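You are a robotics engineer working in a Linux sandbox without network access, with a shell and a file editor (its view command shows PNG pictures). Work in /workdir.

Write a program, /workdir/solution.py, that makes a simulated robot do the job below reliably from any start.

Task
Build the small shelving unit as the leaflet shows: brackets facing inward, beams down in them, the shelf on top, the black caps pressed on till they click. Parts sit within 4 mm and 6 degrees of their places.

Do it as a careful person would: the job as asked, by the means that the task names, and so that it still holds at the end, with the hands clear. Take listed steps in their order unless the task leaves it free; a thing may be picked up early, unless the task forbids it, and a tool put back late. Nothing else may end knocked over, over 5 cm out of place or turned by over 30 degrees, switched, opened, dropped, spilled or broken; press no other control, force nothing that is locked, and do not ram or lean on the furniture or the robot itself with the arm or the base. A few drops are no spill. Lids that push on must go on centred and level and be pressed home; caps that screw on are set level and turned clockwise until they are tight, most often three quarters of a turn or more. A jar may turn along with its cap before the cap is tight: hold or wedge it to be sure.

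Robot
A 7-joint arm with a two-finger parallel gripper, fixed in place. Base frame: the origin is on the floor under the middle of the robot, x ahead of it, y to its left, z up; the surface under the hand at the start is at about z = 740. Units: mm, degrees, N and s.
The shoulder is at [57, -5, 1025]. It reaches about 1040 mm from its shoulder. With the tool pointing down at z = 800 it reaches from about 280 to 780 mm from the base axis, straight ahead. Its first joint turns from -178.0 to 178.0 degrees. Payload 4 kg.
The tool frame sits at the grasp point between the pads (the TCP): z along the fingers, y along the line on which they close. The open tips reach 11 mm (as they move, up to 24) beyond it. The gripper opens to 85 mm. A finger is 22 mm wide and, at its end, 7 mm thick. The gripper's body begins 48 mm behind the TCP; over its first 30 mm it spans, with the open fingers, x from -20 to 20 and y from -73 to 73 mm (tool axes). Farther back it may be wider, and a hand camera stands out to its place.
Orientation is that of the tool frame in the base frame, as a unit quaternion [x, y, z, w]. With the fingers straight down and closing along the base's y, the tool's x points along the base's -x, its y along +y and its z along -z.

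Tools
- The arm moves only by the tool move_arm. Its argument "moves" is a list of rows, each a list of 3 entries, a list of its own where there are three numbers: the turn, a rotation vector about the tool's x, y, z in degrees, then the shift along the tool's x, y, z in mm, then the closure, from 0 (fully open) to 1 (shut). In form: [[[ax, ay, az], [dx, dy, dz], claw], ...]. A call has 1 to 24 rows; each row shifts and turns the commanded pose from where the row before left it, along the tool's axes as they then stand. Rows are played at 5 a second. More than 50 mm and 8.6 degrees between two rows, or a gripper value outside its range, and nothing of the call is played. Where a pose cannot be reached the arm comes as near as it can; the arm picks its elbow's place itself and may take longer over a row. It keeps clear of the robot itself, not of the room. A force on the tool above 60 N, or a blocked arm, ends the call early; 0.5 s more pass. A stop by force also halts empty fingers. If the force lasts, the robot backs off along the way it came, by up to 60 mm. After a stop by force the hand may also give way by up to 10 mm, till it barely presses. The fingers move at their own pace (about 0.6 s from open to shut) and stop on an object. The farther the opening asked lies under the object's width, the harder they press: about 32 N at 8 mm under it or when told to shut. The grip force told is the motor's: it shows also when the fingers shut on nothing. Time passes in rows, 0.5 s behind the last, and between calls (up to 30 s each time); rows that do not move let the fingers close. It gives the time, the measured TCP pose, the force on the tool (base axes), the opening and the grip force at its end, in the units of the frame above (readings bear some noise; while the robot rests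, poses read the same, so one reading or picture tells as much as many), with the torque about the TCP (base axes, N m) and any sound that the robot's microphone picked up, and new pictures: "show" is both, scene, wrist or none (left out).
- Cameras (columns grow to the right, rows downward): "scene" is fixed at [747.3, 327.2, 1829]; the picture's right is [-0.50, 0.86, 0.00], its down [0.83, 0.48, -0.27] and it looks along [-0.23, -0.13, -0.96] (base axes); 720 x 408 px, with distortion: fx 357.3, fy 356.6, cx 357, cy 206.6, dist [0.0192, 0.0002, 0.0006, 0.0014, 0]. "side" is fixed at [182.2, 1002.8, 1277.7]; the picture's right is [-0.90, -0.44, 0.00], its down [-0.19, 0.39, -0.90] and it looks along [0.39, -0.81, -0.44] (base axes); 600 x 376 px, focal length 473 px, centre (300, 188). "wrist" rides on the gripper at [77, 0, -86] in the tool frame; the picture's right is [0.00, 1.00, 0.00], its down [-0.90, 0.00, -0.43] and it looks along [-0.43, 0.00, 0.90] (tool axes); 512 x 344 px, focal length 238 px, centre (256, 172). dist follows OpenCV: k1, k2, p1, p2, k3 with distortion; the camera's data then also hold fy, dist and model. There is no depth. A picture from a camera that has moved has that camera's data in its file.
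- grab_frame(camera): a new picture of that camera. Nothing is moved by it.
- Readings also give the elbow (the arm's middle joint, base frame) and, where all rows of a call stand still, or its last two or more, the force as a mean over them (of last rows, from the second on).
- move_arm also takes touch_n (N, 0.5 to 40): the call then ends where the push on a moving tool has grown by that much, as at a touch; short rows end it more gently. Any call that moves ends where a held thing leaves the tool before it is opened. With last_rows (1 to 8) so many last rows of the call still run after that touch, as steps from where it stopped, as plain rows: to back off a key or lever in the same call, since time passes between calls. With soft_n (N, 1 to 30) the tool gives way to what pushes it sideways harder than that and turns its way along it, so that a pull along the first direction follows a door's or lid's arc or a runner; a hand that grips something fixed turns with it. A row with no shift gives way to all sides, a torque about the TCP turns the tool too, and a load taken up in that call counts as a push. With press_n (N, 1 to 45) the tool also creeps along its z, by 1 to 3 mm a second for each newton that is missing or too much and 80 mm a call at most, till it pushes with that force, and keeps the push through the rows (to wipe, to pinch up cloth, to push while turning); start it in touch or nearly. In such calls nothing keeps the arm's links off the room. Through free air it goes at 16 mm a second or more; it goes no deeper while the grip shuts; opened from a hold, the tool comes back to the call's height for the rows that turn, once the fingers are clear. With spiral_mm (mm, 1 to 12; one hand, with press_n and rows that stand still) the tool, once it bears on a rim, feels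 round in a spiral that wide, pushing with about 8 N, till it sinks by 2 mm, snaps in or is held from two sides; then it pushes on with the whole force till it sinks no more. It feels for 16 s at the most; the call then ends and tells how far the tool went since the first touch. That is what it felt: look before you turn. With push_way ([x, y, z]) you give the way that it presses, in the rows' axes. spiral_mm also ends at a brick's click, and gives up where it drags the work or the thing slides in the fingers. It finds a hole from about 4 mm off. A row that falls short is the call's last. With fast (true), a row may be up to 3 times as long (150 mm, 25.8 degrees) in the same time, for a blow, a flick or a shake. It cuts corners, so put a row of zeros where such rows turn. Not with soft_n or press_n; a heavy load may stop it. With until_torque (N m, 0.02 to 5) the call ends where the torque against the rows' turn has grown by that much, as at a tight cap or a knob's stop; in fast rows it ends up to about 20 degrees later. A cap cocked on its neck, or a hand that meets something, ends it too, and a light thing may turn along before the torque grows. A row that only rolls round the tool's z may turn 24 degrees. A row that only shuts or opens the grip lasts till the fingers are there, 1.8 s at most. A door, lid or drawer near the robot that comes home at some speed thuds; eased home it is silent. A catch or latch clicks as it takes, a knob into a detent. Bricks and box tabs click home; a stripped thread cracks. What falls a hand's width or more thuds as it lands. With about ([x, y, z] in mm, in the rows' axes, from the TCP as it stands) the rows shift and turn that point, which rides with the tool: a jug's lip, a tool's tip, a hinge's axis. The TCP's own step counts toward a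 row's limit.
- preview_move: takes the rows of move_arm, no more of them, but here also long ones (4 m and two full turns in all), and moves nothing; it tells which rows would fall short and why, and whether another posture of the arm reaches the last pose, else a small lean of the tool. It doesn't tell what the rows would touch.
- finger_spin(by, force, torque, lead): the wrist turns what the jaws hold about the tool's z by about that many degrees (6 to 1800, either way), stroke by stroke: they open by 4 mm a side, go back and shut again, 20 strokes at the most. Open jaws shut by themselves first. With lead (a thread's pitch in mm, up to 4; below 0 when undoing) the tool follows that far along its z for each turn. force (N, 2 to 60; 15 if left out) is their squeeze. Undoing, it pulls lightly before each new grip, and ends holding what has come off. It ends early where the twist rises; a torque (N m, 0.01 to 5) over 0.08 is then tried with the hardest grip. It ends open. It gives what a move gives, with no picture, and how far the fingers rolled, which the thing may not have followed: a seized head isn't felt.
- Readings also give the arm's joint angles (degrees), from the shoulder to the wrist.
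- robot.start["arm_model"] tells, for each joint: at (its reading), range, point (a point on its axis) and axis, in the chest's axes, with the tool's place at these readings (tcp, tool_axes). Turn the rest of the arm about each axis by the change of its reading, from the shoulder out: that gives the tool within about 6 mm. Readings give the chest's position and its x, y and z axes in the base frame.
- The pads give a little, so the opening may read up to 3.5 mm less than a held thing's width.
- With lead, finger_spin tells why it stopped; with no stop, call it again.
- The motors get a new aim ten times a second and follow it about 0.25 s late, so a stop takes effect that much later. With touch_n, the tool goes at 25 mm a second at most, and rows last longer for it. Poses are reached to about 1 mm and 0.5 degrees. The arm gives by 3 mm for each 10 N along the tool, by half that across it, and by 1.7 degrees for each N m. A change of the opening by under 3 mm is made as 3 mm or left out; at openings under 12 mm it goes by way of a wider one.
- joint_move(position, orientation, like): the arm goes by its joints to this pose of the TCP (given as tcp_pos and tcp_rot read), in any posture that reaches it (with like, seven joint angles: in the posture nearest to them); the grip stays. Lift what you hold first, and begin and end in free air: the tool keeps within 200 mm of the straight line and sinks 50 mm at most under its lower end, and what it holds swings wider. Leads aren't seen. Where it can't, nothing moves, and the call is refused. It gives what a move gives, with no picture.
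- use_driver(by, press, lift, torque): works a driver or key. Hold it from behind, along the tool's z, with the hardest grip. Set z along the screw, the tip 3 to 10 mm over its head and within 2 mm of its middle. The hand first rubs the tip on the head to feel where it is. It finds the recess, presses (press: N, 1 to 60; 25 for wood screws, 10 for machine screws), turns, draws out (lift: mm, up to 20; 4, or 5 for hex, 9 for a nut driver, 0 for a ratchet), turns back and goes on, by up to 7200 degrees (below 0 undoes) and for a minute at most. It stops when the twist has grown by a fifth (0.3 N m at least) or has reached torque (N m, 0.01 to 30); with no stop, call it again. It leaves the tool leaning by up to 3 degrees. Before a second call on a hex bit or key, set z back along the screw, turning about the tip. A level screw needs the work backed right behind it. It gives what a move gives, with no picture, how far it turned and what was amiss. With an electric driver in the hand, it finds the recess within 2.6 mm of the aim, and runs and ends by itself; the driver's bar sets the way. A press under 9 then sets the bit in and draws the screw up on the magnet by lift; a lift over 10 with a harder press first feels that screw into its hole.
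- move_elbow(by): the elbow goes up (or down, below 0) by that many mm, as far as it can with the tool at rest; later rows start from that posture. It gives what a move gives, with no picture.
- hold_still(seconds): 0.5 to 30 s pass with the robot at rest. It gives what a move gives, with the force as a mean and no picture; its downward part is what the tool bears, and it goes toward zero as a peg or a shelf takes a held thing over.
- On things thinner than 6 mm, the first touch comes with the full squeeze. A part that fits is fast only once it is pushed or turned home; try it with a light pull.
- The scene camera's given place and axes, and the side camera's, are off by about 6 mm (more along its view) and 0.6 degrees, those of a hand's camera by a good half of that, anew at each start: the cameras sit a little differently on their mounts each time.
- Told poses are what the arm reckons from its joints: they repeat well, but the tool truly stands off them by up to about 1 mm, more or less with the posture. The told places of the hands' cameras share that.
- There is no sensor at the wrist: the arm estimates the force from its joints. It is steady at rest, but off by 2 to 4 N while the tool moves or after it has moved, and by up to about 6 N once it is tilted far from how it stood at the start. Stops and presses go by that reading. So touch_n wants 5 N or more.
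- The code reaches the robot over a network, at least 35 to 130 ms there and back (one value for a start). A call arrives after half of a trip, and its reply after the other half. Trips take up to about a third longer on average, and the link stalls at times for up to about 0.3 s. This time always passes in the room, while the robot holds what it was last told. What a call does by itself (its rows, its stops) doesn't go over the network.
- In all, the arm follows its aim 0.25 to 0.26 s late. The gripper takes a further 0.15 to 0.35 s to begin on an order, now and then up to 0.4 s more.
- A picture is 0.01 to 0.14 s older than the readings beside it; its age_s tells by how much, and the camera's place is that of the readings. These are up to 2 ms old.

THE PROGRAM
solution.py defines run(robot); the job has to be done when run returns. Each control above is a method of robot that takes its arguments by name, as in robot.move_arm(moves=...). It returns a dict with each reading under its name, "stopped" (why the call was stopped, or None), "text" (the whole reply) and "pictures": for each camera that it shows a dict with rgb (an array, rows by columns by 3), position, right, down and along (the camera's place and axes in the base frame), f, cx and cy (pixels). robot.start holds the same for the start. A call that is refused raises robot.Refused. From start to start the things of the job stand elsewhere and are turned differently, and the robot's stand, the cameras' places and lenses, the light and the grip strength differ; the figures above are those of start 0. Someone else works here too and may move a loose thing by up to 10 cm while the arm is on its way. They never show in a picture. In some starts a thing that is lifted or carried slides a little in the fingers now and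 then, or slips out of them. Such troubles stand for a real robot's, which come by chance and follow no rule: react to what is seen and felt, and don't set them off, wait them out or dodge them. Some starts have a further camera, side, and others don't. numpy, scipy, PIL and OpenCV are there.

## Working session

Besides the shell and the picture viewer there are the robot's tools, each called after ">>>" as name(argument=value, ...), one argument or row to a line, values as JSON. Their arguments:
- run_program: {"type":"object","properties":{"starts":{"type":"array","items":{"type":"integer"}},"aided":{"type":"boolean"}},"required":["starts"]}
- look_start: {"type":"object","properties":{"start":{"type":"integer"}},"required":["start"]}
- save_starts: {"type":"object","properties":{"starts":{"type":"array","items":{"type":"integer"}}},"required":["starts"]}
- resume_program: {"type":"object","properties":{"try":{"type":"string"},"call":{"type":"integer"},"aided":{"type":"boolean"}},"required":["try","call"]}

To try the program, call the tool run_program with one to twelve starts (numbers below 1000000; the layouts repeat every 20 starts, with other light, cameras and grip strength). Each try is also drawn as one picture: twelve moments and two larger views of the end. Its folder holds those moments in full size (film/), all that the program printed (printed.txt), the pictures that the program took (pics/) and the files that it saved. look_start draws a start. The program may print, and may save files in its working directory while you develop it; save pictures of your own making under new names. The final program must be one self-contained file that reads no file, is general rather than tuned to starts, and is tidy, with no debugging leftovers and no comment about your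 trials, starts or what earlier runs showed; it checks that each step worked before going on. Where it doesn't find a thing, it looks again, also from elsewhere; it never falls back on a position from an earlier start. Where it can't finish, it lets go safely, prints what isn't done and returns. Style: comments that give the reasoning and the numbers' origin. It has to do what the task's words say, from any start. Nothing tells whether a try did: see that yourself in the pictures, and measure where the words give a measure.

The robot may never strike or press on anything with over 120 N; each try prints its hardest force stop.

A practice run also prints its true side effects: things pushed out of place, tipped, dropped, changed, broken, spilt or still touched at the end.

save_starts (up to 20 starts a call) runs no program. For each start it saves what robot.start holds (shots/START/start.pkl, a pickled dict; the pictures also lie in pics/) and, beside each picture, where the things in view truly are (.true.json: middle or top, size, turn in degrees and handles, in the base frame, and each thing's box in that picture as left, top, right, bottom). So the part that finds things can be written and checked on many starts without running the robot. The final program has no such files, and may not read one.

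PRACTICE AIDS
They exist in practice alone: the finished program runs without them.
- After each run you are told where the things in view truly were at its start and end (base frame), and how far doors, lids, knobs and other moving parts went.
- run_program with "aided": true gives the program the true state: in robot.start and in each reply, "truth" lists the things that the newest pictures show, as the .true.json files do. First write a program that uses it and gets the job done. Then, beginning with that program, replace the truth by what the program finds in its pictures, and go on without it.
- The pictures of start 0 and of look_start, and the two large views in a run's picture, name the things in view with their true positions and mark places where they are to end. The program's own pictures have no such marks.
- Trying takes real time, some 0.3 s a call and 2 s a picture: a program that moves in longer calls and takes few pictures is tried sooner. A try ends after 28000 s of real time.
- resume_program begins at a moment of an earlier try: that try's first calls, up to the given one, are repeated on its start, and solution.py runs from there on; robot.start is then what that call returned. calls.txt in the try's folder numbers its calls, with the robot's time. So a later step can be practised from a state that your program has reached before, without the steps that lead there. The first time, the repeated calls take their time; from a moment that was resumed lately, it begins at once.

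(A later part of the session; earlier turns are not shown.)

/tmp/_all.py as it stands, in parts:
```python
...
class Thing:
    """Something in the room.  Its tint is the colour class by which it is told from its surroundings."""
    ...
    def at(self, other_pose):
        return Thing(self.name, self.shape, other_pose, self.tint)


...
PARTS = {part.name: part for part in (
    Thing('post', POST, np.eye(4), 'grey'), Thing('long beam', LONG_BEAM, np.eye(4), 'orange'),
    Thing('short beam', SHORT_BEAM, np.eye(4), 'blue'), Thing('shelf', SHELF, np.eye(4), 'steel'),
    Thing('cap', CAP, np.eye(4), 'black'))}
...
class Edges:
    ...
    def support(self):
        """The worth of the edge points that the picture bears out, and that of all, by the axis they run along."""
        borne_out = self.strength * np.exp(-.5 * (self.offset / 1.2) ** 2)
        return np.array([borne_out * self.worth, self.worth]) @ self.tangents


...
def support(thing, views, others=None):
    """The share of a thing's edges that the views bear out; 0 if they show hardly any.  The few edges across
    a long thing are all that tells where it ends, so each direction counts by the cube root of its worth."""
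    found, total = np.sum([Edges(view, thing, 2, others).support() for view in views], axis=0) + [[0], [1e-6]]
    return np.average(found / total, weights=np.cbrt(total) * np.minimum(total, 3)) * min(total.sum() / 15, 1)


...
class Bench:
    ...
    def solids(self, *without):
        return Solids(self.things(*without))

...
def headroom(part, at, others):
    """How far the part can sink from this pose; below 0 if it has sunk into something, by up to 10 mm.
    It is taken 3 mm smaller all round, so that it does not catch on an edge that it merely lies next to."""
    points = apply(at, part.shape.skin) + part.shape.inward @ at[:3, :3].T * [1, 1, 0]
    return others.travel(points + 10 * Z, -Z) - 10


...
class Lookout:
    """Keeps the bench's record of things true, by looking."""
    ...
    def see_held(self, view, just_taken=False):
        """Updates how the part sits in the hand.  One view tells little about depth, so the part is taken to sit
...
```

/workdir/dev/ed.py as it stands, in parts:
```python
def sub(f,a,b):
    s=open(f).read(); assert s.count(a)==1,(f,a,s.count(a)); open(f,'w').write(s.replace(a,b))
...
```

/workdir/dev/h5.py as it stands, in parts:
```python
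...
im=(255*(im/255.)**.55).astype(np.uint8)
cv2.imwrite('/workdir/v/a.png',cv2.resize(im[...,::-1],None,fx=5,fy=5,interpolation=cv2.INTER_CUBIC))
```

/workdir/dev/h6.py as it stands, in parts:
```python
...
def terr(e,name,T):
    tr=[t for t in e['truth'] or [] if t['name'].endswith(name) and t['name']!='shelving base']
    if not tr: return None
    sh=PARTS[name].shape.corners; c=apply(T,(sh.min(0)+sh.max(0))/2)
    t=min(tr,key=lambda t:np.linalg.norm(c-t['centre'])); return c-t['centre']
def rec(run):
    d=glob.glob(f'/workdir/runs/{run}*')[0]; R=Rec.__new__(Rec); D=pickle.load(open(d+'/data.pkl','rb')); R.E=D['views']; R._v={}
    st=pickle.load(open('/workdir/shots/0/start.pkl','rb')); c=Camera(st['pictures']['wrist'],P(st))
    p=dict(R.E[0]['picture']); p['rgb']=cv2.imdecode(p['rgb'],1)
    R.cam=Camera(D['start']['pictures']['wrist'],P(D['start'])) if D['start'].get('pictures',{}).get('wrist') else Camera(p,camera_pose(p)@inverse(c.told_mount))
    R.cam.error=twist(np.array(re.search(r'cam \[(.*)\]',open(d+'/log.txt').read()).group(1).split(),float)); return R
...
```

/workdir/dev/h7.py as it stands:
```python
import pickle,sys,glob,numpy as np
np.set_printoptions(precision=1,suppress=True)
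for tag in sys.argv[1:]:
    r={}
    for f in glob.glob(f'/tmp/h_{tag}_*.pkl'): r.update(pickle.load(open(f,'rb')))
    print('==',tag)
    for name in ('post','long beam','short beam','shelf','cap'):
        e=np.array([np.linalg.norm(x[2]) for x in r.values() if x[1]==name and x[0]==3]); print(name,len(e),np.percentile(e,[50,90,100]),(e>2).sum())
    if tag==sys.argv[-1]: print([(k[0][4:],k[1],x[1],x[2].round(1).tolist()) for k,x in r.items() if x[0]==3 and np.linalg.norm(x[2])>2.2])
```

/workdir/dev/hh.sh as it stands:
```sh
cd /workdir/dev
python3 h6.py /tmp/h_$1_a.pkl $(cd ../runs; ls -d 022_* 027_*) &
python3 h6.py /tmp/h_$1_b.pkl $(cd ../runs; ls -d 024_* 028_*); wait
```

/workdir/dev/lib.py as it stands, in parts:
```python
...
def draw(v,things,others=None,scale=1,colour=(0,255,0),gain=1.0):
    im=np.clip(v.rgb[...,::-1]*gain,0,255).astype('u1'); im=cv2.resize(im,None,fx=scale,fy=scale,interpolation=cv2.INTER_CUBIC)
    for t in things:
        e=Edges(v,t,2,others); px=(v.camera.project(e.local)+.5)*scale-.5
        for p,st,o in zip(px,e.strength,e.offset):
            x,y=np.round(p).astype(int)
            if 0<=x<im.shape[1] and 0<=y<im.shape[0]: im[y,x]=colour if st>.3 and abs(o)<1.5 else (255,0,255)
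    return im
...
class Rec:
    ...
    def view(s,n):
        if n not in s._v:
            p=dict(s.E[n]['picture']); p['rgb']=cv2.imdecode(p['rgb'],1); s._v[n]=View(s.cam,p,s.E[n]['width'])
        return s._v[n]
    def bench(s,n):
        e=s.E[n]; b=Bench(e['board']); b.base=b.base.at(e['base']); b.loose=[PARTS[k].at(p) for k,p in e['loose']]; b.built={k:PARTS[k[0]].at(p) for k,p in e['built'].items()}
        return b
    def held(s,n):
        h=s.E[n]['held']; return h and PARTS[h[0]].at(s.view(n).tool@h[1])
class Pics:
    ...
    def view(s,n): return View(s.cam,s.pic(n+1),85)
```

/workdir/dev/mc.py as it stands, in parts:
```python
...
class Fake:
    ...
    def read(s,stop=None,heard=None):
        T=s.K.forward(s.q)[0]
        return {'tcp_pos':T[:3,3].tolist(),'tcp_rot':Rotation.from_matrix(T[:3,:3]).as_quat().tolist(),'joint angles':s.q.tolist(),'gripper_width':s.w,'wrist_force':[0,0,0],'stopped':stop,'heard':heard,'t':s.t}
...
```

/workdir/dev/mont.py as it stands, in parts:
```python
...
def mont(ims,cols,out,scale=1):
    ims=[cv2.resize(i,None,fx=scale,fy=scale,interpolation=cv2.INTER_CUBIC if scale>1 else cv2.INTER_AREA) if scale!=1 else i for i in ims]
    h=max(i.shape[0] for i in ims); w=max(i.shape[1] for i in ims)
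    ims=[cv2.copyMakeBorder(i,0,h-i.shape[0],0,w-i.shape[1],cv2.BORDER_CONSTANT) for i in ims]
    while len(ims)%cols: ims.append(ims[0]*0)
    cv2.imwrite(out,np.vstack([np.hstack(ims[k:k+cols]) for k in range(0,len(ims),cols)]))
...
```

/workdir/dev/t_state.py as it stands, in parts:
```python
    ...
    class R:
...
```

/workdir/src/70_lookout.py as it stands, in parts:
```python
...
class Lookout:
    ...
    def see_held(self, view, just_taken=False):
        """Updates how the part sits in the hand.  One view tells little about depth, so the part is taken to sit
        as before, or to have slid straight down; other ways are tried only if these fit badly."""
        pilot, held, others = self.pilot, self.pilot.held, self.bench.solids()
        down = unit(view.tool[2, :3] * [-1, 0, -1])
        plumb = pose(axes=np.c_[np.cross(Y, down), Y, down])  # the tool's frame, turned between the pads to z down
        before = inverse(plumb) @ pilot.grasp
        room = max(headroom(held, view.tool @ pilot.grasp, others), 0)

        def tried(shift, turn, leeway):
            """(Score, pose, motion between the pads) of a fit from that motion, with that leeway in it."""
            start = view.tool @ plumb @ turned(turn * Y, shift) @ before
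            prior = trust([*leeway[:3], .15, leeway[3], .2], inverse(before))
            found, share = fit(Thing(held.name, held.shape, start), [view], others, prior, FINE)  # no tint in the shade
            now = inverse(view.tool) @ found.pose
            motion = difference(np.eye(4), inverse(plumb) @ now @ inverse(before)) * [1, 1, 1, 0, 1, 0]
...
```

```bash
cd /workdir; cat dev/lib.py dev/ed.py dev/v2.py; sed -n 1,60p src/40_pilot.py; ls runs | tail -30
```

```text
import glob,pickle,json,time,sys,os
_src=''.join(open(f).read() for f in sorted(glob.glob('/workdir/src/*.py')))
open('/tmp/_all.py','w').write(_src)
exec(compile(_src,'/tmp/_all.py','exec'))
sys.path.insert(0,'/workdir/dev')
from mont import mont
np.set_printoptions(precision=2,suppress=True,linewidth=160)
P=lambda r: pose(r['tcp_pos'],Rotation.from_quat(r['tcp_rot']).as_matrix())
def load(f):
    D=pickle.load(open(f,'rb')); s=D['start']
    cam=Camera(s['pictures']['wrist'],P(s))
    V=[View(cam,e['picture'],e['last']['gripper_width']) for e in D['log']]
    for v,e in zip(V,D['log']): v.tag=e.get('tag'); v.truth=e.get('truth')
    st=int(f.split('start')[-1].split('/')[0])
    truth=json.load(open(f'/workdir/shots/{st%20}/pics/000_scene.true.json'))['things']
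    c=[x for x in truth if x['name']=='shelving post'][0]['centre']
    B=np.array([413+50*round((c[0]-101-413)/50),10+50*round((c[1]+195-10)/50),749.])
    return st,s,cam,V,truth,B
def draw(v,things,others=None,scale=1,colour=(0,255,0),gain=1.0):
    im=np.clip(v.rgb[...,::-1]*gain,0,255).astype('u1'); im=cv2.resize(im,None,fx=scale,fy=scale,interpolation=cv2.INTER_CUBIC)
    for t in things:
        e=Edges(v,t,2,others); px=(v.camera.project(e.local)+.5)*scale-.5
        for p,st,o in zip(px,e.strength,e.offset):
            x,y=np.round(p).astype(int)
            if 0<=x<im.shape[1] and 0<=y<im.shape[0]: im[y,x]=colour if st>.3 and abs(o)<1.5 else (255,0,255)
    return im
DATA=sorted(glob.glob('/workdir/runs/009_*/data.pkl'))
def prepared(f):
    st,s,cam,V,truth,B=load(f)
    base=Thing('base',BASE,pose(B),'steel')
    b,_=max([fit(base.at(shifted(base.pose,[x,y,0])),V[:1],None,trust([20,20,3,.3,.3,5]),(9,6,4,3)) for x in (-8,0,8) for y in (-8,0,8)],key=lambda e:e[1])
    b,_=calibrate(b,V[:5],None)
    for v in V: v.sight=cam.open_sight(v.width)
    bench=Bench(b.pose); bench.base=b; bench.loose=[]
    balance_colours(b,V[:5])
    return st,s,cam,V,truth,bench
SH={'shelving post':POST,'long beam':LONG_BEAM,'short beam':SHORT_BEAM,'steel shelf':SHELF,'post cap':CAP}
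def rough(truth):
    out=[]
    for t in truth:
        if t['name'] in SH:
            c=np.array(t['centre'],float); yaw=t['yaw']
            if t['name']=='shelving post': c+=[-5.5,5.5,0]
            if t['name']=='steel shelf': c[2]-=13; yaw+=90
            T=turned(yaw*Z,c)
            if 'beam' in t['name'] and t['tilt']>60: T=T@turned(90*X)
            out.append(Thing(t['name'],SH[t['name']],T)); out[-1].tilt=t['tilt']
    return out
def ids(v,things):
    S=Solids(things); eye=v.eye; rays=v.camera.rays[::2,::2]@eye[:3,:3].T
    depth=np.full(rays.shape[:2],np.inf); who=np.full(rays.shape[:2],-1)
    for n in range(len(S.owners)):
        d=S.entry(n,eye[:3,3],rays); m=d<depth; depth[m]=d[m]; who[m]=things.index(S.owners[n])
    who[~v.sight[::2,::2]]=-1
    return who
def crop(v,things,others,c,half=(45,35),scale=4,gain=1.):
    px=v.pixels(np.array(c,float)); im=draw(v,things,others,scale,gain=gain)
    x,y=np.clip(((px-half)*scale).astype(int),0,[(512-2*half[0])*scale,(344-2*half[1])*scale]); return im[y:y+2*half[1]*scale,x:x+2*half[0]*scale]
class Rec:
    """a recorded run"""
    def __init__(s,name):
        s.dir=glob.glob(f'/workdir/runs/{name}*')[0]; D=pickle.load(open(s.dir+'/data.pkl','rb')); s.start=D['start']; s.E=D['views']
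        s.cam=Camera(s.start['pictures']['wrist'],P(s.start)); s._v={}
        cal=[n for n,e in enumerate(s.E) if {'locate_base','get_bearings'} & set(e['caller']) and '_overview' not in e['caller']]; V=[s.view(n) for n in cal[-9:]]
        b=Thing('base',BASE,s.E[cal[-1]]['base'],'steel'); bench=Bench(b.pose)
        b,_=calibrate(b,V[:5],bench.solids(bench.base)); balance_colours(b,V[:5]); b,s.share=calibrate(b,V,bench.solids(bench.base)); s.base=b
    def view(s,n):
        if n not in s._v:
            p=dict(s.E[n]['picture']); p['rgb']=cv2.imdecode(p['rgb'],1); s._v[n]=View(s.cam,p,s.E[n]['width'])
        return s._v[n]
    def bench(s,n):
        e=s.E[n]; b=Bench(e['board']); b.base=b.base.at(e['base']); b.loose=[PARTS[k].at(p) for k,p in e['loose']]; b.built={k:PARTS[k[0]].at(p) for k,p in e['built'].items()}
        return b
    def held(s,n):
        h=s.E[n]['held']; return h and PARTS[h[0]].at(s.view(n).tool@h[1])
class Pics:
    """a run without data.pkl"""
    def __init__(s,name):
        s.dir=glob.glob(f'/workdir/runs/{name}*')[0]
        s.F=sorted(glob.glob(s.dir+'/pics/*_wrist.png'),key=lambda f:int(os.path.basename(f).split('_')[0]))
        st=pickle.load(open('/workdir/shots/0/start.pkl','rb')); c=Camera(st['pictures']['wrist'],P(st)); p0=s.pic(0)
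        s.cam=Camera(p0,camera_pose(p0)@inverse(c.told_mount))
        B=np.array(open(s.dir+'/log.txt').readline().split('[')[1].split(']')[0].split(),float)
        V=[s.view(n) for n in range(9)]; b=Thing('base',BASE,pose(B),'steel'); bench=Bench(b.pose)
        b,_=calibrate(b,V[:5],bench.solids(bench.base)); balance_colours(b,V[:5]); s.base,s.share=calibrate(b,V,bench.solids(bench.base))
    def pic(s,n):
        p=json.load(open(s.F[n][:-3]+'json')); p['rgb']=cv2.imread(s.F[n])[...,::-1].copy(); return p
    def view(s,n): return View(s.cam,s.pic(n+1),85)
def sub(f,a,b):
    s=open(f).read(); assert s.count(a)==1,(f,a,s.count(a)); open(f,'w').write(s.replace(a,b))
def between(f,a,b,new):
    s=open(f).read(); i=s.index(a); j=s.index(b,i); open(f,'w').write(s[:i]+new+s[j:])
G,A,S,P,F,L,K,W=['/workdir/src/'+n+'.py' for n in ('10_geometry','20_arm','30_sight','40_pilot','50_search','60_plan','70_lookout','80_work')]
from lib import *
# v2.py run n ... : raw | held drawn as it was BEFORE this view's see_held (recorded at picture time)
ims=[]
for a in sys.argv[1:]:
    run,ns=a.split(':'); R=Rec(run)
    for n in map(int,ns.split(',')):
        v=R.view(n); b=R.bench(n); h=R.held(n)
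        T=[Thing(h.name,h.shape,h.pose)] if h else b.loose
        im=draw(v,T,b.solids(),1); cv2.putText(im,f'{run[-2:]} v{n}',(3,12),0,.4,(0,255,255)); ims.append(im)
mont(ims,min(3,len(ims)),'v/a.png')
# ---------------------------------------------------------------- the bench and the ways over it

class Bench:
    """What is known to be on the table."""

    def __init__(self, board_pose):
        self.lay_out(board_pose)

    def lay_out(self, board_pose):
        """Starts over with the kit as it is delivered: nothing built, and posts to be expected in their holders."""
        self.base, self.board = Thing('base', BASE, board_pose, 'steel'), Thing('board', BOARD, board_pose)
        self.table = Thing('table', TABLE, board_pose)
        self.keep_out = [Thing('wall', KEEP_OUT, board_pose), Thing('robot', ROBOT, np.eye(4))]
        self.loose = [PARTS['post'].at(board_pose @ turned(-90 * Z, (x, y, POST_LENGTH / 2))) for x, y in HOLDERS]
        self.built = {}  # by their place

    def forget(self, part):
        self.loose = [other for other in self.loose if other is not part]
        self.built = {place: other for place, other in self.built.items() if other is not part}

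    def unbuild(self, place):
        """Counts the part in a place as loose again, and gives it."""
        self.loose.append(self.built.pop(place))
        return self.loose[-1]

    def among_posts(self, part):
        """Whether a part lies on the base, under where the beams go."""
        return (abs(apply(inverse(self.base.pose), part.pose[:3, 3])) < [SOCKET_X, SOCKET_Y, 70]).all()

    def furniture(self):
        return [self.table, self.board, Thing('fixtures', FIXTURES, self.board.pose, 'black'), self.base]

    def things(self, *without):
        return [thing for thing in self.furniture() + list(self.built.values()) + self.loose if thing not in without]

    def solids(self, *without):
        return Solids(self.things(*without))

    def obstacles(self, *without):
        return Solids(self.things(*without) + self.keep_out)


def dense(path):
    """A path as a stack of poses, close enough together for nothing to slip through between them."""
    return np.array(path[:1] + [step for start, end in zip(path, path[1:]) for step in line(start, end, 12, 4)])


class Pilot:
    """Takes the hand, with what it holds, from one pose in free air to another, and to viewpoints."""

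    BERTH = 18.  # kept from all things on the way: room for errors of some mm and for a part that slides
    SWING_BERTH = 30.  # in a move by the joints; that may also sink 50 mm under the way that is expected

    def __init__(self, robot, bench):
        self.robot, self.bench = robot, bench
        self.arm, self.kinematics = Arm(robot), Kinematics(robot.start)
        self.camera = Camera(robot.start['pictures']['wrist'], self.arm.pose)
        self.held = None  # the part in the hand, with its pose in the tool frame as last seen
        self.grasp = None  # that pose as the pads hold it, free of the errors of any one picture

020_start45
020_start46
020_start48
021_start20
021_start33
021_start34
021_start35
021_start36
021_start38
022_start33
022_start34
022_start38
022_start39
022_start42
022_start43
022_start49
022_start51
023_start42
024_start303
024_start304
024_start305
024_start306
024_start308
024_start309
024_start320
024_start42
025_start305
026_start305
027_start308
028_start303
```

```bash
cd /workdir; sed -n 60,219p src/40_pilot.py; cat src/20_arm.py; grep -n "def headroom" -A12 src/*.py
```

```text
    def clearance(self, tools, obstacles, enough=BERTH, opening=0.):
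        """The least gap between the obstacles and the hand, with what it holds, at each of these poses."""
        centres, radii = hand_balls(max(self.arm.width, FULL_OPENING * (1 - self.arm.closure), opening))
        if self.held:
            points = apply(self.held.pose, np.r_[self.held.shape.corners, self.held.shape.skin[::5]])
            centres, radii = np.r_[centres, points], np.r_[radii, np.zeros(len(points))]
        return obstacles.clearance(apply(tools, centres), radii, enough)

    def _rise(self, tool, joints, obstacles):
        """Yields the steps of a way up, as (pose, joint angles), for as long as it is free.  It is straight, except
        where the joints run out or things are near: there the tool steps aside, backs off, comes upright or rolls."""
        kinematics, least = self.kinematics, -np.inf
        for _ in range(24):
            back, spare = -tool[:3, 2], min(kinematics.margin(joints) - .3, 4)
            least = max(least, min(self.clearance(tool, obstacles) - 2, 3))
            upright = spin(unit(np.cross(back, Z)) * min(lean(back), 8))
            turns = [np.eye(3), upright, spin(8 * back) @ upright, spin(-8 * back) @ upright]
            shifts = [30 * Z + 20 * aside for aside in (0 * X, X, -X, Y, -Y)] + [30 * back, 3 * Z]
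            options = []
            for shift, turn in itertools.product(shifts, turns):
                at = pose(tool[:3, 3] + shift, turn @ tool[:3, :3])
                after, margin = kinematics.track(joints, [at])
                room = self.clearance(dense([tool, at]), obstacles, self.SWING_BERTH + 5)
                if margin > spare and room.min() > least:
                    want = (self.SWING_BERTH + 5 - room[-1]) / 2 + max(20 - margin, 0) / 2 + (30 - shift[2]) / 4
                    options.append((want + bool(options), at, after))  # the first one is the plainest
                    if not want:
                        break
            if not options:
                return
            _, tool, joints = min(options, key=lambda option: option[0])
            yield tool, joints

    def rise(self, height):
        """Takes the hand up to about that height, or as far as the way is free."""
        way = []
        for tool, _ in self._rise(self.arm.aim, self.arm.joints, self.bench.obstacles()):
            if tool[2, 3] > height + 30:
                break
            way.append(tool)
        self.arm.follow(way)

    def _postures(self, path):
        """(Least joint margin along a path, joint angles at its start) for some places of the elbow, best first."""
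        options = []
        for swivel in (0, -20, 20, -40, 40):
            joints = self.kinematics.postures(path[0][None], swivel)[0]
            options.append((min(self.kinematics.track(joints, path)[1], 20) - abs(swivel) / 12, joints))
        return sorted(options, key=lambda option: -option[0])

    def _crossings(self, goal, joints, obstacles):
        """Yields the ways up from where the hand is and from the goal, from low to high."""
        ways = [(self.arm.aim, self.arm.joints)], [(goal, joints)]
        rises = [self._rise(*way[0], obstacles) for way in ways]
        yield ways
        for height in np.arange(max(self.arm.aim[2, 3], goal[2, 3]) - 15, TABLE_HEIGHT + 480, 30):
            for way, rise in zip(ways, rises):
                while way[-1][0][2, 3] < height and (step := next(rise, None)):
                    way.append(step)
            yield ways

    def _swing_over(self, up, down, first, last, obstacles):
        """Rises, crosses by the joints and comes down, if there is a free way for that.  Tells whether there was."""
        stops = np.linspace(first, last, 31)
        swept = np.array([self.kinematics.forward(joints)[0] for joints in stops[:-1]] + down[:1])
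        if self.clearance(np.r_[swept, shifted(swept, -30 * Z)], obstacles, self.SWING_BERTH).min() < self.SWING_BERTH:
            return False
        self.arm.follow(up[1:])
        # The robot may refuse a long swing, so that is split; a leg that it still refuses is played as rows.
        leg = 30 // (1 + int(abs(last - first).max() / 125))
        for end in range(leg, 31, leg):
            if not self.arm.swing(swept[end], stops[end]):
                self.arm.follow(list(swept[end - leg + 1:end + 1]))
        self.arm.follow(down[1:])
        return True

    def _cross(self, goal, then=()):
        """Goes to the goal by the lowest free way, arriving in a posture that allows the poses that follow.
        Tells whether there was such a way."""
        arm, kinematics, obstacles = self.arm, self.kinematics, self.bench.obstacles()
        onward = [goal] + [step for first, second in zip([goal, *then], then) for step in line(first, second)]
        spare = min(kinematics.margin(arm.joints) - 1, 4)
        for best, joints in self._postures(onward)[:3]:
            for ups, downs in self._crossings(goal, joints, obstacles) if best > -2 else ():
                up, down = [tool for tool, _ in ups], [tool for tool, _ in downs[::-1]]
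                if self.clearance(dense([up[-1], down[0]]), obstacles).min() >= self.BERTH:
                    path = up[1:] + line(up[-1], down[0]) + down[1:]
                    arrival, margin = kinematics.track(arm.joints, path)
                    # The present posture is kept if it is nearly as good as the best, and its elbow stays up.
                    if margin > spare and kinematics.track(arrival, onward)[1] > np.clip(best - 3, 0, 10) \
                            and abs(arrival[2]) < 50:
                        arm.follow(path)
                        return True
                if kinematics.track(downs[-1][1], down + onward)[1] > min(best, 4) - 2 \
                        and self._swing_over(up, down, ups[-1][1], downs[-1][1], obstacles):
                    return True
        return False

    def _go_aloft(self):
        """Goes to an easy pose high over the table, and tells whether there was a way."""
        arm, outward = self.arm, heading(self.arm.aim[:3, 3])
        aloft = spin(outward * Z) @ [520, 0, TABLE_HEIGHT + 400]
        stops = sorted((pose(aloft, tool_axes(outward + yaw)) for yaw in (0, 90, -90)),
                       key=lambda stop: apart(arm.aim, stop)[1])
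        for _ in range(4):
            if any(self._cross(stop) for stop in stops):
                return True
            # The joints are planned with wide margins, so the robot itself may well get higher.
            higher = shifted(arm.aim, 50 * Z)
            room = self.clearance(dense([arm.aim, higher]), self.bench.obstacles())
            if room.min() < min(room[0] - 2, 3) or higher[2, 3] > aloft[2]:
                break
            arm.move(higher, step=10)
        return False

    def go(self, goal, then=()):
        """Crosses to the goal, directly or else from aloft."""
        if not (self._cross(goal, then) or self._go_aloft() and self._cross(goal, then)):
            raise NoWay('no free way')

    def picture(self):
        self.arm.rest()  # the picture is older than its pose, so the arm must have settled
        return View(self.camera, self.robot.grab_frame(camera='wrist')['pictures']['wrist'], self.arm.width)

    def look(self, points, distance, earlier=(), without=(), floor=0., yaws=range(-150, 151, 30), facing=Z):
        """A picture of these points from about that far and from the side they are `facing`, where most of them
        show and no earlier view stood.  The hand stays over `floor`; `without` holds the things looked at."""
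        camera, middle = self.camera, points.mean(0)
        # The middle goes where the picture is free of the fingers: 37 px over its centre.
        sight_line = camera.mount[:3, :3] @ unit(camera.ray(camera.centre - [0, 37]))
        options = list(itertools.product(yaws, range(-15, 46, 15) if facing is Z else range(-45, 76, 15),
                                         (1, 1.25, 1.6, 2)))
        axes = np.array([tool_axes(heading(middle) + yaw, tilt) for yaw, tilt, _ in options])
        scales, directions = np.array(options)[:, 2], axes @ sight_line
        eyes = middle - directions * distance * scales[:, None]
        tools = np.array([pose(eye - turn @ camera.mount[:3, 3], turn) for eye, turn in zip(eyes, axes)])
        usable = (self.kinematics.ease(tools) > 8) & (tools[:, 2, 3] > floor) \
            & (self.clearance(tools, self.bench.obstacles(), 30., FULL_OPENING) >= 30)
        novelty = .05 + ramp(-directions @ facing, .2, .75)
        for view in earlier:  # views 35 degrees apart tell depth well enough
            angles = np.degrees(np.arccos(np.clip(directions @ unit(middle - view.eye[:3, 3]), -1, 1)))
            novelty *= .15 + .85 * ramp(angles, 0, 35)
        solids, sight, scores = self.bench.solids(*without), camera.open_sight(FULL_OPENING), np.zeros(len(tools))
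        for n in np.flatnonzero(usable):
            shown = camera.free(sight, camera.project(apply(inverse(tools[n] @ camera.mount), points)))
            shown &= ~solids.hide(eyes[n], points)
            way, turn = apart(self.arm.aim, tools[n])
            scores[n] = shown.mean() * novelty[n] / scales[n] / (1 + way / 3000 + turn / 900)
        for n in np.argsort(-scores)[:6]:
            if scores[n] > 0:
                try:
                    self.go(tools[n])
                    self.arm.set_opening(FULL_OPENING)
                    return self.picture()
                except NoWay:
                    pass
        raise NoWay('no viewpoint')


# ---------------------------------------------------------------- the hand's shape

FULL_OPENING = 85.
CAMERA_PLACE = np.array([77., 0, -86])


def tip_reach(width):
    """How far the fingertips stand beyond the TCP: they swing on 57 mm links, from 11 mm (open) to 24."""
    return 24 - 53 * (1 - math.sqrt(1 - ((width / 2 - 5) / 57) ** 2))


def hand_balls(width):
    """Balls that fill the hand at this opening, in the tool frame: (centres, radii)."""
    tip, inner = tip_reach(width), width / 2
    finger = [(x, inner + 3.5, tip - back, 3.5) for x in (-7.5, -2.5, 2.5, 7.5) for back in (3.5, 9, 16, 24, 33)]
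    finger += [(x, inner + y, tip - .3, .3) for x in (-10.7, 10.7) for y in (.3, 6.7)]
    finger += [(0, inner + 8, tip - back, 6) for back in (22, 32)]
    finger += [(x, inner + y, tip - 49, 12) for x in (-7, 7) for y in (13, 23)]
    finger += [(x, (inner + 84) / 2, (tip - 127) / 2, 13) for x in (-4, 4)]
    finger += [(0, 22, -72, 23), (0, 47, -74, 21)]
    body = [(0, 0, -72, 24), (0, 0, -100, 40), (0, 0, -130, 42)] + [(0, 0, z, 50) for z in range(-170, -340, -40)]
    cameras = [(82, 0, -97, 30), (50, 0, -115, 22)] + [(57, y, -152, 24) for y in (-28, 0, 28)]
    plug = [(-45, y, z, 19) for y in (-5, 5) for z in (-97, -116)]
    balls = np.array(finger + [(x, -y, z, r) for x, y, z, r in finger] + body + cameras + plug, float)
    return balls[:, :3], balls[:, 3]


def hand_hulls(width):
    """Point sets in the tool frame whose outlines cover the hand in the wrist camera's picture."""
    tip, inner = tip_reach(width), width / 2
    pad = corners([[-11, inner, tip - 38], [11, inner + 7.5, tip]])
    rib = corners([[-8, inner + 4, tip - 40], [8, inner + 15, tip - 12]])
    knuckle = corners([[-20, inner + 1, tip - 56], [20, inner + 18, tip - 36]])
    joint = corners([[-15, inner + 12, tip - 58], [15, inner + 34, tip - 41]])
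    finger = [pad, rib, np.r_[rib[:2] * [-1, 1, 1], rib[6:], joint],
              np.r_[knuckle, corners([[-20, 6, -80], [20, 20, -70]])],
              np.r_[joint, corners([[-15, 40, -85], [15, 70, -58]])]]
    return finger + [hull * [1, -1, 1] for hull in finger] + [corners([[-20, -40, -80], [20, 40, -47]])]


# ---------------------------------------------------------------- the arm

class Kinematics:
    """The arm as a ball shoulder, an elbow and a ball wrist.  That is true to about 2 degrees a joint,
    which is enough to tell beforehand whether a pose or a path is within reach."""

    AXES = (Z, Y, -Z, Y, -Z, Y, -Z)
    # The elbow stays clear of stretched, where forces read badly; the upper arm hardly leans back, as
    # the scene camera's pole stands behind the robot.
    OWN_LIMITS = {1: (-30, 126), 3: (8, 145)}

    def __init__(self, start):
        model = start['arm_model']
        points = np.array(model['point']) + start['chest position']
        tcp = np.array(model['tcp']) + start['chest position']
        self.shoulder = np.r_[points[0, :2], points[1, 2]]
        self.upper, self.fore, self.hand = np.linalg.norm(np.diff([*points[1::2], tcp], axis=0), axis=1)
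        self.limits = np.array([self.OWN_LIMITS.get(n, limits) for n, limits in enumerate(model['range'])], float)

    def forward(self, joints):
        """The tool's pose and the Jacobian (mm and radians) at these joint angles."""
        axes, place, lines = np.eye(3), self.shoulder, []
        for axis, angle, link in zip(self.AXES, joints, (0, self.upper, 0, self.fore, 0, self.hand, 0)):
            lines.append((place, axes @ axis))
            axes = axes @ spin(axis * angle)
            place = place + axes[:, 2] * link
        points, directions = np.swapaxes(lines, 0, 1)
        return pose(place, axes * [-1, -1, 1]), np.c_[np.cross(directions, place - points), directions].T

    def wrist(self, tools):
        return tools[..., :3, 3] - self.hand * tools[..., :3, 2] - self.shoulder

    def postures(self, tools, swivel):
        """Joint angles for a stack of tool poses, with the elbow swung by `swivel` from its highest place."""
        wrist = self.wrist(tools)
        span = np.linalg.norm(wrist, axis=1, keepdims=True)
        along = wrist / span
        side = unit(np.cross(Z, along))
        out = math.cos(math.radians(swivel)) * np.cross(along, side) + math.sin(math.radians(swivel)) * side
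        cosine = np.clip((span ** 2 + self.upper ** 2 - self.fore ** 2) / (2 * span * self.upper), -1, 1)
        upper = cosine * along + np.sqrt(1 - cosine ** 2) * out
        fore = unit(wrist - self.upper * upper)
        hinge = np.cross(out, along)
        shoulder_axis = unit(np.cross(Z, upper))
        shoulder_axis *= np.sign((shoulder_axis * side).sum(1, keepdims=True))
        wrist_axis = unit(np.cross(fore, tools[:, :3, 2]))

        def angle(first, second, about):
            return np.degrees(np.arctan2((np.cross(first, second) * about).sum(-1), (first * second).sum(-1)))

        return np.stack([angle(Y, shoulder_axis, Z), angle(Z, upper, shoulder_axis),
                         angle(shoulder_axis, hinge, -upper), angle(upper, fore, hinge),
                         angle(hinge, wrist_axis, -fore), angle(fore, tools[:, :3, 2], wrist_axis),
                         angle(wrist_axis, -tools[:, :3, 1], -tools[:, :3, 2])], axis=1)

    def margin(self, joints):
        """Degrees left to the nearest limit.  The wrist must not straighten either: it would flip there."""
        left = np.minimum(joints - self.limits[:, 0], self.limits[:, 1] - joints).min(-1)
        return np.minimum(left, joints[..., 5] - 8)

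    def ease(self, tools):
        """The margin at each of these poses with the elbow at its best, less a little for swinging it."""
        return np.max([self.margin(self.postures(tools, swivel)) - abs(swivel) / 12
                       for swivel in (0, -20, 20, -40, 40)], axis=0)

    def track(self, joints, path):
        """Follows a path with the least joint motion, as the robot does: (last joint angles, least margin)."""
        joints, least = np.array(joints, float), np.inf
        for target in path:
            for _ in range(3):
                now, jacobian = self.forward(joints)
                error = np.r_[target[:3, 3] - now[:3, 3], np.radians(spin_vector(target[:3, :3] @ now[:3, :3].T))]
                joints += np.degrees(jacobian.T @ np.linalg.solve(jacobian @ jacobian.T + 1e-4 * np.eye(6), error))
            # If the last of three corrections was still over a mm or half a degree, the pose is out of reach.
            least = min(least, self.margin(joints) if (abs(error) < [1, 1, 1, .01, .01, .01]).all() else -20)
            if least < -10:
                break
        return joints, least


def line(start, end, step=45., turn=8.):
    """Poses on the straight way from start (left out) to end, at most `step` mm and `turn` degrees apart."""
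    motion = difference(start, end)
    count = max(1, math.ceil(np.linalg.norm(motion[:3]) / step), math.ceil(np.linalg.norm(motion[3:]) / turn))
    return [start @ twist(motion * n / count) for n in range(1, count + 1)]


class Arm:
    """The robot's controls in terms of poses.  Rows are relative to the commanded pose, so that is kept as `aim`."""

    def __init__(self, robot):
        self.robot, self.reading = robot, robot.start
        self.aim, self.clicks = self.pose, 0
        self.closure = float(np.clip(1 - self.width / FULL_OPENING, 0, 1))

    @property
    def pose(self):
        return pose(self.reading['tcp_pos'], Rotation.from_quat(self.reading['tcp_rot']).as_matrix())

    @property
    def joints(self):
        return np.array(self.reading['joint angles'])

    @property
    def width(self):
        return self.reading['gripper_width']

    @property
    def force(self):
        return np.array(self.reading['wrist_force'])

    def _play(self, steps, **options):
        """Plays steps of [shift, rotation vector] in one call, and tells why that was stopped, if it was."""
        rows = [[step[3:].tolist(), step[:3].tolist(), self.closure] for step in steps]
        self.reading = self.robot.move_arm(moves=rows, **options)
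        self.clicks += any(sound in str(self.reading.get('heard')) for sound in ('snap', 'click'))
        if self.reading['stopped']:
            self.aim = self.pose
        return self.reading['stopped']

    def _got_to(self, path):
        """The number of the pose that is nearest to the tool's; a radian counts as much as 40 mm."""
        return np.argmin(abs(np.array(path) - self.pose)[:, :3].sum(1) @ [20, 20, 20, 1])

    def follow(self, path, touch=None, pressing=False):
        """Moves through the poses and tells whether a touch of that many N ended the move.
        Any other stop is trouble, and so is falling short, unless the tool is meant to press on something."""
        path = [step for start, end in zip([self.aim] + path, path) for step in line(start, end, 49, 8.4)]
        for first in range(0, len(path), 24):
            part = [self.aim] + path[first:first + 24]
            self.aim = part[-1]
            stopped = self._play([difference(start, end) for start, end in zip(part, part[1:])],
                                 **({'touch_n': touch} if touch else {}))
            if stopped and touch and 'as much as was asked' in stopped:
                # A touch leaves the commanded pose on the path, as far along as the tool got.
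                passed = [at for start, end in zip(part, part[1:]) for at in line(start, end, .25, .25)]
                self.aim = passed[self._got_to(passed)]
                return True
            if stopped:
                raise Trouble(stopped.split(';')[0])
            distance, angle = apart(self.aim, self.pose)
            if not (pressing or touch) and (distance > 6 or angle > 3):
                # This may be a dead end, where the robot keeps clear of itself; the way it came is known to be open.
                self.aim, behind = self.pose, part[:max(self._got_to(part), 1)]
                self.follow(behind[::-1][:4], pressing=True)
                raise NoWay('the arm fell short')
        return False

    def move(self, *goals, step=45., **options):
        """Follows straight lines from goal to goal; `step`, the length of a row, sets the speed."""
        return self.follow([at for start, end in zip((self.aim,) + goals, goals) for at in line(start, end, step)],
                           **options)

    def swing(self, goal, joints):
        """Goes to a pose by the joints, which sets the posture.  Tells whether the robot found a way there."""
        try:
            self.reading = self.robot.joint_move(position=goal[:3, 3].tolist(), like=joints.tolist(),
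                                                 orientation=Rotation.from_matrix(goal[:3, :3]).as_quat().tolist())
        except self.robot.Refused:
            return False
        self.aim = goal
        if self.reading['stopped'] or apart(goal, self.pose)[0] > 6:
            self.aim = self.pose
            raise Trouble((self.reading['stopped'] or 'the arm fell short').split(';')[0])
        return True

    def rest(self, rows=2):
        stopped = self._play([np.zeros(6)] * rows)
        if stopped:
            raise Trouble(stopped.split(';')[0])

    def set_opening(self, width):
        """Lets the fingers go to this opening during the next move."""
        self.closure = float(np.clip(1 - width / FULL_OPENING, 0, 1))

    def fingers(self, width):
        """Drives the fingers to this opening (0 is the hardest grip) and waits for them."""
        self.set_opening(width)
        self.rest(3)


src/50_search.py:87:def headroom(part, at, others):
src/50_search.py-88-    """How far the part can sink from this pose; below 0 if it has sunk into something, by up to 10 mm.
src/50_search.py-89-    It is taken 3 mm smaller all round, so that it does not catch on an edge that it merely lies next to."""
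src/50_search.py-90-    points = apply(at, part.shape.skin) + part.shape.inward @ at[:3, :3].T * [1, 1, 0]
src/50_search.py-91-    return others.travel(points + 10 * Z, -Z) - 10
src/50_search.py-92-
src/50_search.py-93-
src/50_search.py-94-def landed(part, start, others):
src/50_search.py-95-    """The pose raised or lowered till the part touches what is under it, if that is near."""
src/50_search.py-96-    sink = headroom(part, start, others)
src/50_search.py-97-    return shifted(start, -sink * Z) if sink < 30 else start
src/50_search.py-98-
src/50_search.py-99-
```

```bash
cd /workdir/dev; python3 - <<'E'
from ed import *
sub(L,"""        pilot, held, others = self.pilot, self.pilot.held, self.bench.solids()
""","""        pilot, held, bench = self.pilot, self.pilot.held, self.bench
        others = bench.solids(bench.table, bench.board)  # a faint edge must not seem better for being under ground
""")
sub(L,"room = max(headroom(held, view.tool @ pilot.grasp, others), 0)","room = max(headroom(held, view.tool @ pilot.grasp, bench.solids()), 0)")
E
bash hh.sh n1; python3 h7.py old n1
```

```text
== old
post 65 [0.6 1.1 1.5] 0
long beam 44 [1.5 3.6 8.1] 15
short beam 45 [0.7 1.3 3.4] 2
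shelf 18 [0.7 1.1 1.4] 0
cap 107 [1.1 2.6 6.5] 18
== n1
post 65 [0.6 1.1 1.5] 0
long beam 44 [1.5 3.6 8.1] 15
short beam 45 [0.7 1.3 3.4] 2
shelf 18 [0.7 1.1 1.4] 0
cap 107 [1.1 2.6 6.5] 18
[('start303', 63, 'long beam', [-0.1, 0.2, -3.8]), ('start304', 71, 'long beam', [0.0, -0.4, -2.4]), ('start304', 149, 'cap', [1.0, 1.6, -2.7]), ('start305', 74, 'long beam', [-0.1, -0.4, -8.1]), ('start306', 20, 'cap', [-1.3, 0.8, -3.1]), ('start306', 203, 'cap', [-1.8, -0.2, -2.1]), ('start308', 56, 'long beam', [0.2, -0.8, -2.0]), ('start309', 61, 'long beam', [-0.9, -1.1, -2.6]), ('start309', 89, 'long beam', [-0.5, 0.3, -4.8]), ('start309', 214, 'cap', [0.5, 4.1, 2.8]), ('start320', 227, 'cap', [-1.3, -1.8, -2.0]), ('start303', 64, 'cap', [0.3, -1.2, -2.4]), ('start303', 86, 'cap', [-5.4, 0.6, 3.5]), ('start303', 136, 'cap', [-0.3, 4.1, -2.1]), ('start303', 170, 'cap', [-1.8, 1.4, 3.2]), ('start34', 115, 'long beam', [0.4, -1.3, 1.9]), ('start34', 145, 'short beam', [3.1, -0.1, -0.1]), ('start34', 178, 'cap', [0.7, -1.6, -1.9]), ('start34', 212, 'cap', [-0.5, 2.2, 1.1]), ('start38', 59, 'long beam', [0.0, -0.3, -4.6]), ('start38', 68, 'long beam', [-0.0, 0.0, -3.8]), ('start38', 141, 'cap', [0.0, -1.6, -3.0]), ('start42', 57, 'long beam', [-0.1, -0.0, -2.2]), ('start49', 73, 'long beam', [0.0, -0.0, -3.0]), ('start49', 128, 'cap', [-2.1, 1.8, -1.9]), ('start49', 144, 'cap', [-1.7, 0.9, -1.3]), ('start51', 86, 'short beam', [-0.2, -0.8, -3.3]), ('start51', 126, 'cap', [0.6, 0.2, -2.2]), ('start51', 133, 'cap', [-1.7, -0.9, -1.4]), ('start308', 82, 'long beam', [-0.2, -0.4, -2.6])]Traceback (most recent call last):
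  File "<stdin>", line 2, in <module>
  File "/workdir/dev/ed.py", line 2, in sub
    s=open(f).read(); assert s.count(a)==1,(f,a,s.count(a)); open(f,'w').write(s.replace(a,b))
                             ^^^^^^^^^^^^^
AssertionError: ('/workdir/src/60_plan.py', '        pilot, held, others = self.pilot, self.pilot.held, self.bench.solids()\n', 0)
```

```bash
cd /workdir/dev; python3 - <<'E'
from ed import *
sub(K,"""        pilot, held, others = self.pilot, self.pilot.held, self.bench.solids()
""","""        pilot, held, bench = self.pilot, self.pilot.held, self.bench
        others = bench.solids(bench.table, bench.board)  # a faint edge must not seem better for being under ground
""")
sub(K,"room = max(headroom(held, view.tool @ pilot.grasp, others), 0)","room = max(headroom(held, view.tool @ pilot.grasp, bench.solids()), 0)")
E
bash hh.sh n1; python3 h7.py old n1
```

```text
== old
post 65 [0.6 1.1 1.5] 0
long beam 44 [1.5 3.6 8.1] 15
short beam 45 [0.7 1.3 3.4] 2
shelf 18 [0.7 1.1 1.4] 0
cap 107 [1.1 2.6 6.5] 18
== n1
post 65 [0.6 1.1 1.4] 0
long beam 44 [1.5 3.6 8.1] 15
short beam 45 [0.7 1.3 3.4] 2
shelf 18 [0.7 1.1 1.4] 0
cap 107 [1.  1.9 3.6] 9
[('start303', 63, 'long beam', [-0.1, 0.2, -3.8]), ('start304', 71, 'long beam', [0.0, -0.4, -2.4]), ('start304', 149, 'cap', [1.0, 1.1, -2.0]), ('start305', 74, 'long beam', [-0.1, -0.4, -8.1]), ('start308', 56, 'long beam', [0.3, -0.9, -2.2]), ('start309', 61, 'long beam', [-0.8, -1.1, -2.6]), ('start309', 89, 'long beam', [-0.5, 0.3, -4.7]), ('start303', 170, 'cap', [-1.6, 1.3, 2.9]), ('start34', 115, 'long beam', [0.4, -1.4, 1.8]), ('start34', 145, 'short beam', [3.1, -0.2, -0.1]), ('start34', 178, 'cap', [0.7, -1.7, -1.9]), ('start34', 212, 'cap', [-0.5, 2.1, 1.1]), ('start38', 59, 'long beam', [0.0, -0.3, -4.6]),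 ('start38', 68, 'long beam', [0.0, 0.0, -3.8]), ('start42', 57, 'long beam', [-0.1, -0.0, -2.2]), ('start49', 73, 'long beam', [0.1, -0.1, -3.0]), ('start49', 144, 'cap', [-1.6, 0.9, -1.3]), ('start51', 86, 'short beam', [-0.2, -0.8, -3.3]), ('start51', 126, 'cap', [0.6, 0.2, -2.2]), ('start51', 133, 'cap', [-1.7, -0.9, -1.4]), ('start308', 82, 'long beam', [-0.2, -0.4, -2.6])]
```

```bash
cd /workdir/dev; cat > h8.py <<'E'
import sys
args=sys.argv[1:]; sys.argv=['h6.py','/tmp/x.pkl']
exec(open('h6.py').read())
ims=[]
for a in args:
    run,n3=a.split(':'); n3=int(n3); R=rec(run); pil=types.SimpleNamespace(held=None,grasp=None,bench=None)
    n0=n3
    while R.E[n0-1]['held']: n0-=1
    for n in range(n0,n3+1):
        e=R.E[n]
        if n==n0: pil.held=PARTS[e['held'][0]].at(e['held'][1]); pil.grasp=e['held'][1]
        pil.bench=R.bench(n); lk=Lookout(None,pil); v=R.view(n); g0=pil.grasp.copy()
        lk.see_held(v,just_taken=n==n0)
        oth=pil.bench.solids(pil.bench.table,pil.bench.board)
        T=Thing(pil.held.name,pil.held.shape,v.tool@pil.held.pose)
        print(run,n,'err',terr(e,pil.held.name,T.pose),'moved',(v.tool@(pil.grasp-g0))[:3,3],'support %.2f'%support(T,[v],oth),'before %.2f'%support(T.at(v.tool@g0),[v],oth),'tool z',v.tool[:3,2], 'grasp',pil.grasp[:3,3])
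        im=draw(v,[T],oth,1); cv2.putText(im,f'{run[-3:]} v{n}',(3,12),0,.4,(0,255,255)); ims.append(im)
mont(ims,3,'/workdir/v/a.png')
E
python3 h8.py 024_start305:74 024_start309:89 022_start38:59
```

```text
024_start305 72 err [-0.73 -0.4   0.25] moved [-1.17  1.23 -0.  ] support 0.80 before 0.33 tool z [-0.  0. -1.] grasp [-21.91  -1.17  15.76]
024_start305 73 err [-0.34 -0.51 -7.52] moved [-0.09  0.05 -7.73] support 0.87 before 0.79 tool z [-0.  0. -1.] grasp [-21.88  -1.24  23.49]
024_start305 74 err [-0.22 -0.64 -7.59] moved [ 0.53  0.   -0.  ] support 0.91 before 0.77 tool z [-0.    0.01 -1.  ] grasp [-21.88  -0.71  23.49]
024_start309 87 err [-1.71  0.39  0.29] moved [ 0.72 -0.34  0.1 ] support 0.90 before 0.50 tool z [-0.    0.01 -1.  ] grasp [-20.15  -0.72  15.65]
024_start309 88 err [-1.5   0.28  0.14] moved [-0.11  0.    0.  ] support 0.92 before 0.85 tool z [-0.  0. -1.] grasp [-20.15  -0.61  15.65]
024_start309 89 err [-1.89  0.01 -4.8 ] moved [-0.24 -0.03 -7.23] support 0.90 before 0.64 tool z [-0.    0.01 -1.  ] grasp [-20.08  -0.39  22.88]
022_start38 57 err [0.91 0.24 0.99] moved [-0.11  0.96  0.12] support 0.85 before 0.53 tool z [ 0.  0. -1.] grasp [-21.72   0.11  15.43]
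022_start38 58 err [0.37 0.6  1.09] moved [-0.22  0.   -0.  ] support 0.74 before 0.74 tool z [ 0.  0. -1.] grasp [-21.72   0.33  15.43]
022_start38 59 err [ 0.79  0.05 -3.82] moved [ 0.02 -0.07 -5.09] support 0.89 before 0.73 tool z [ 0.  0. -1.] grasp [-21.65   0.32  20.52]
```

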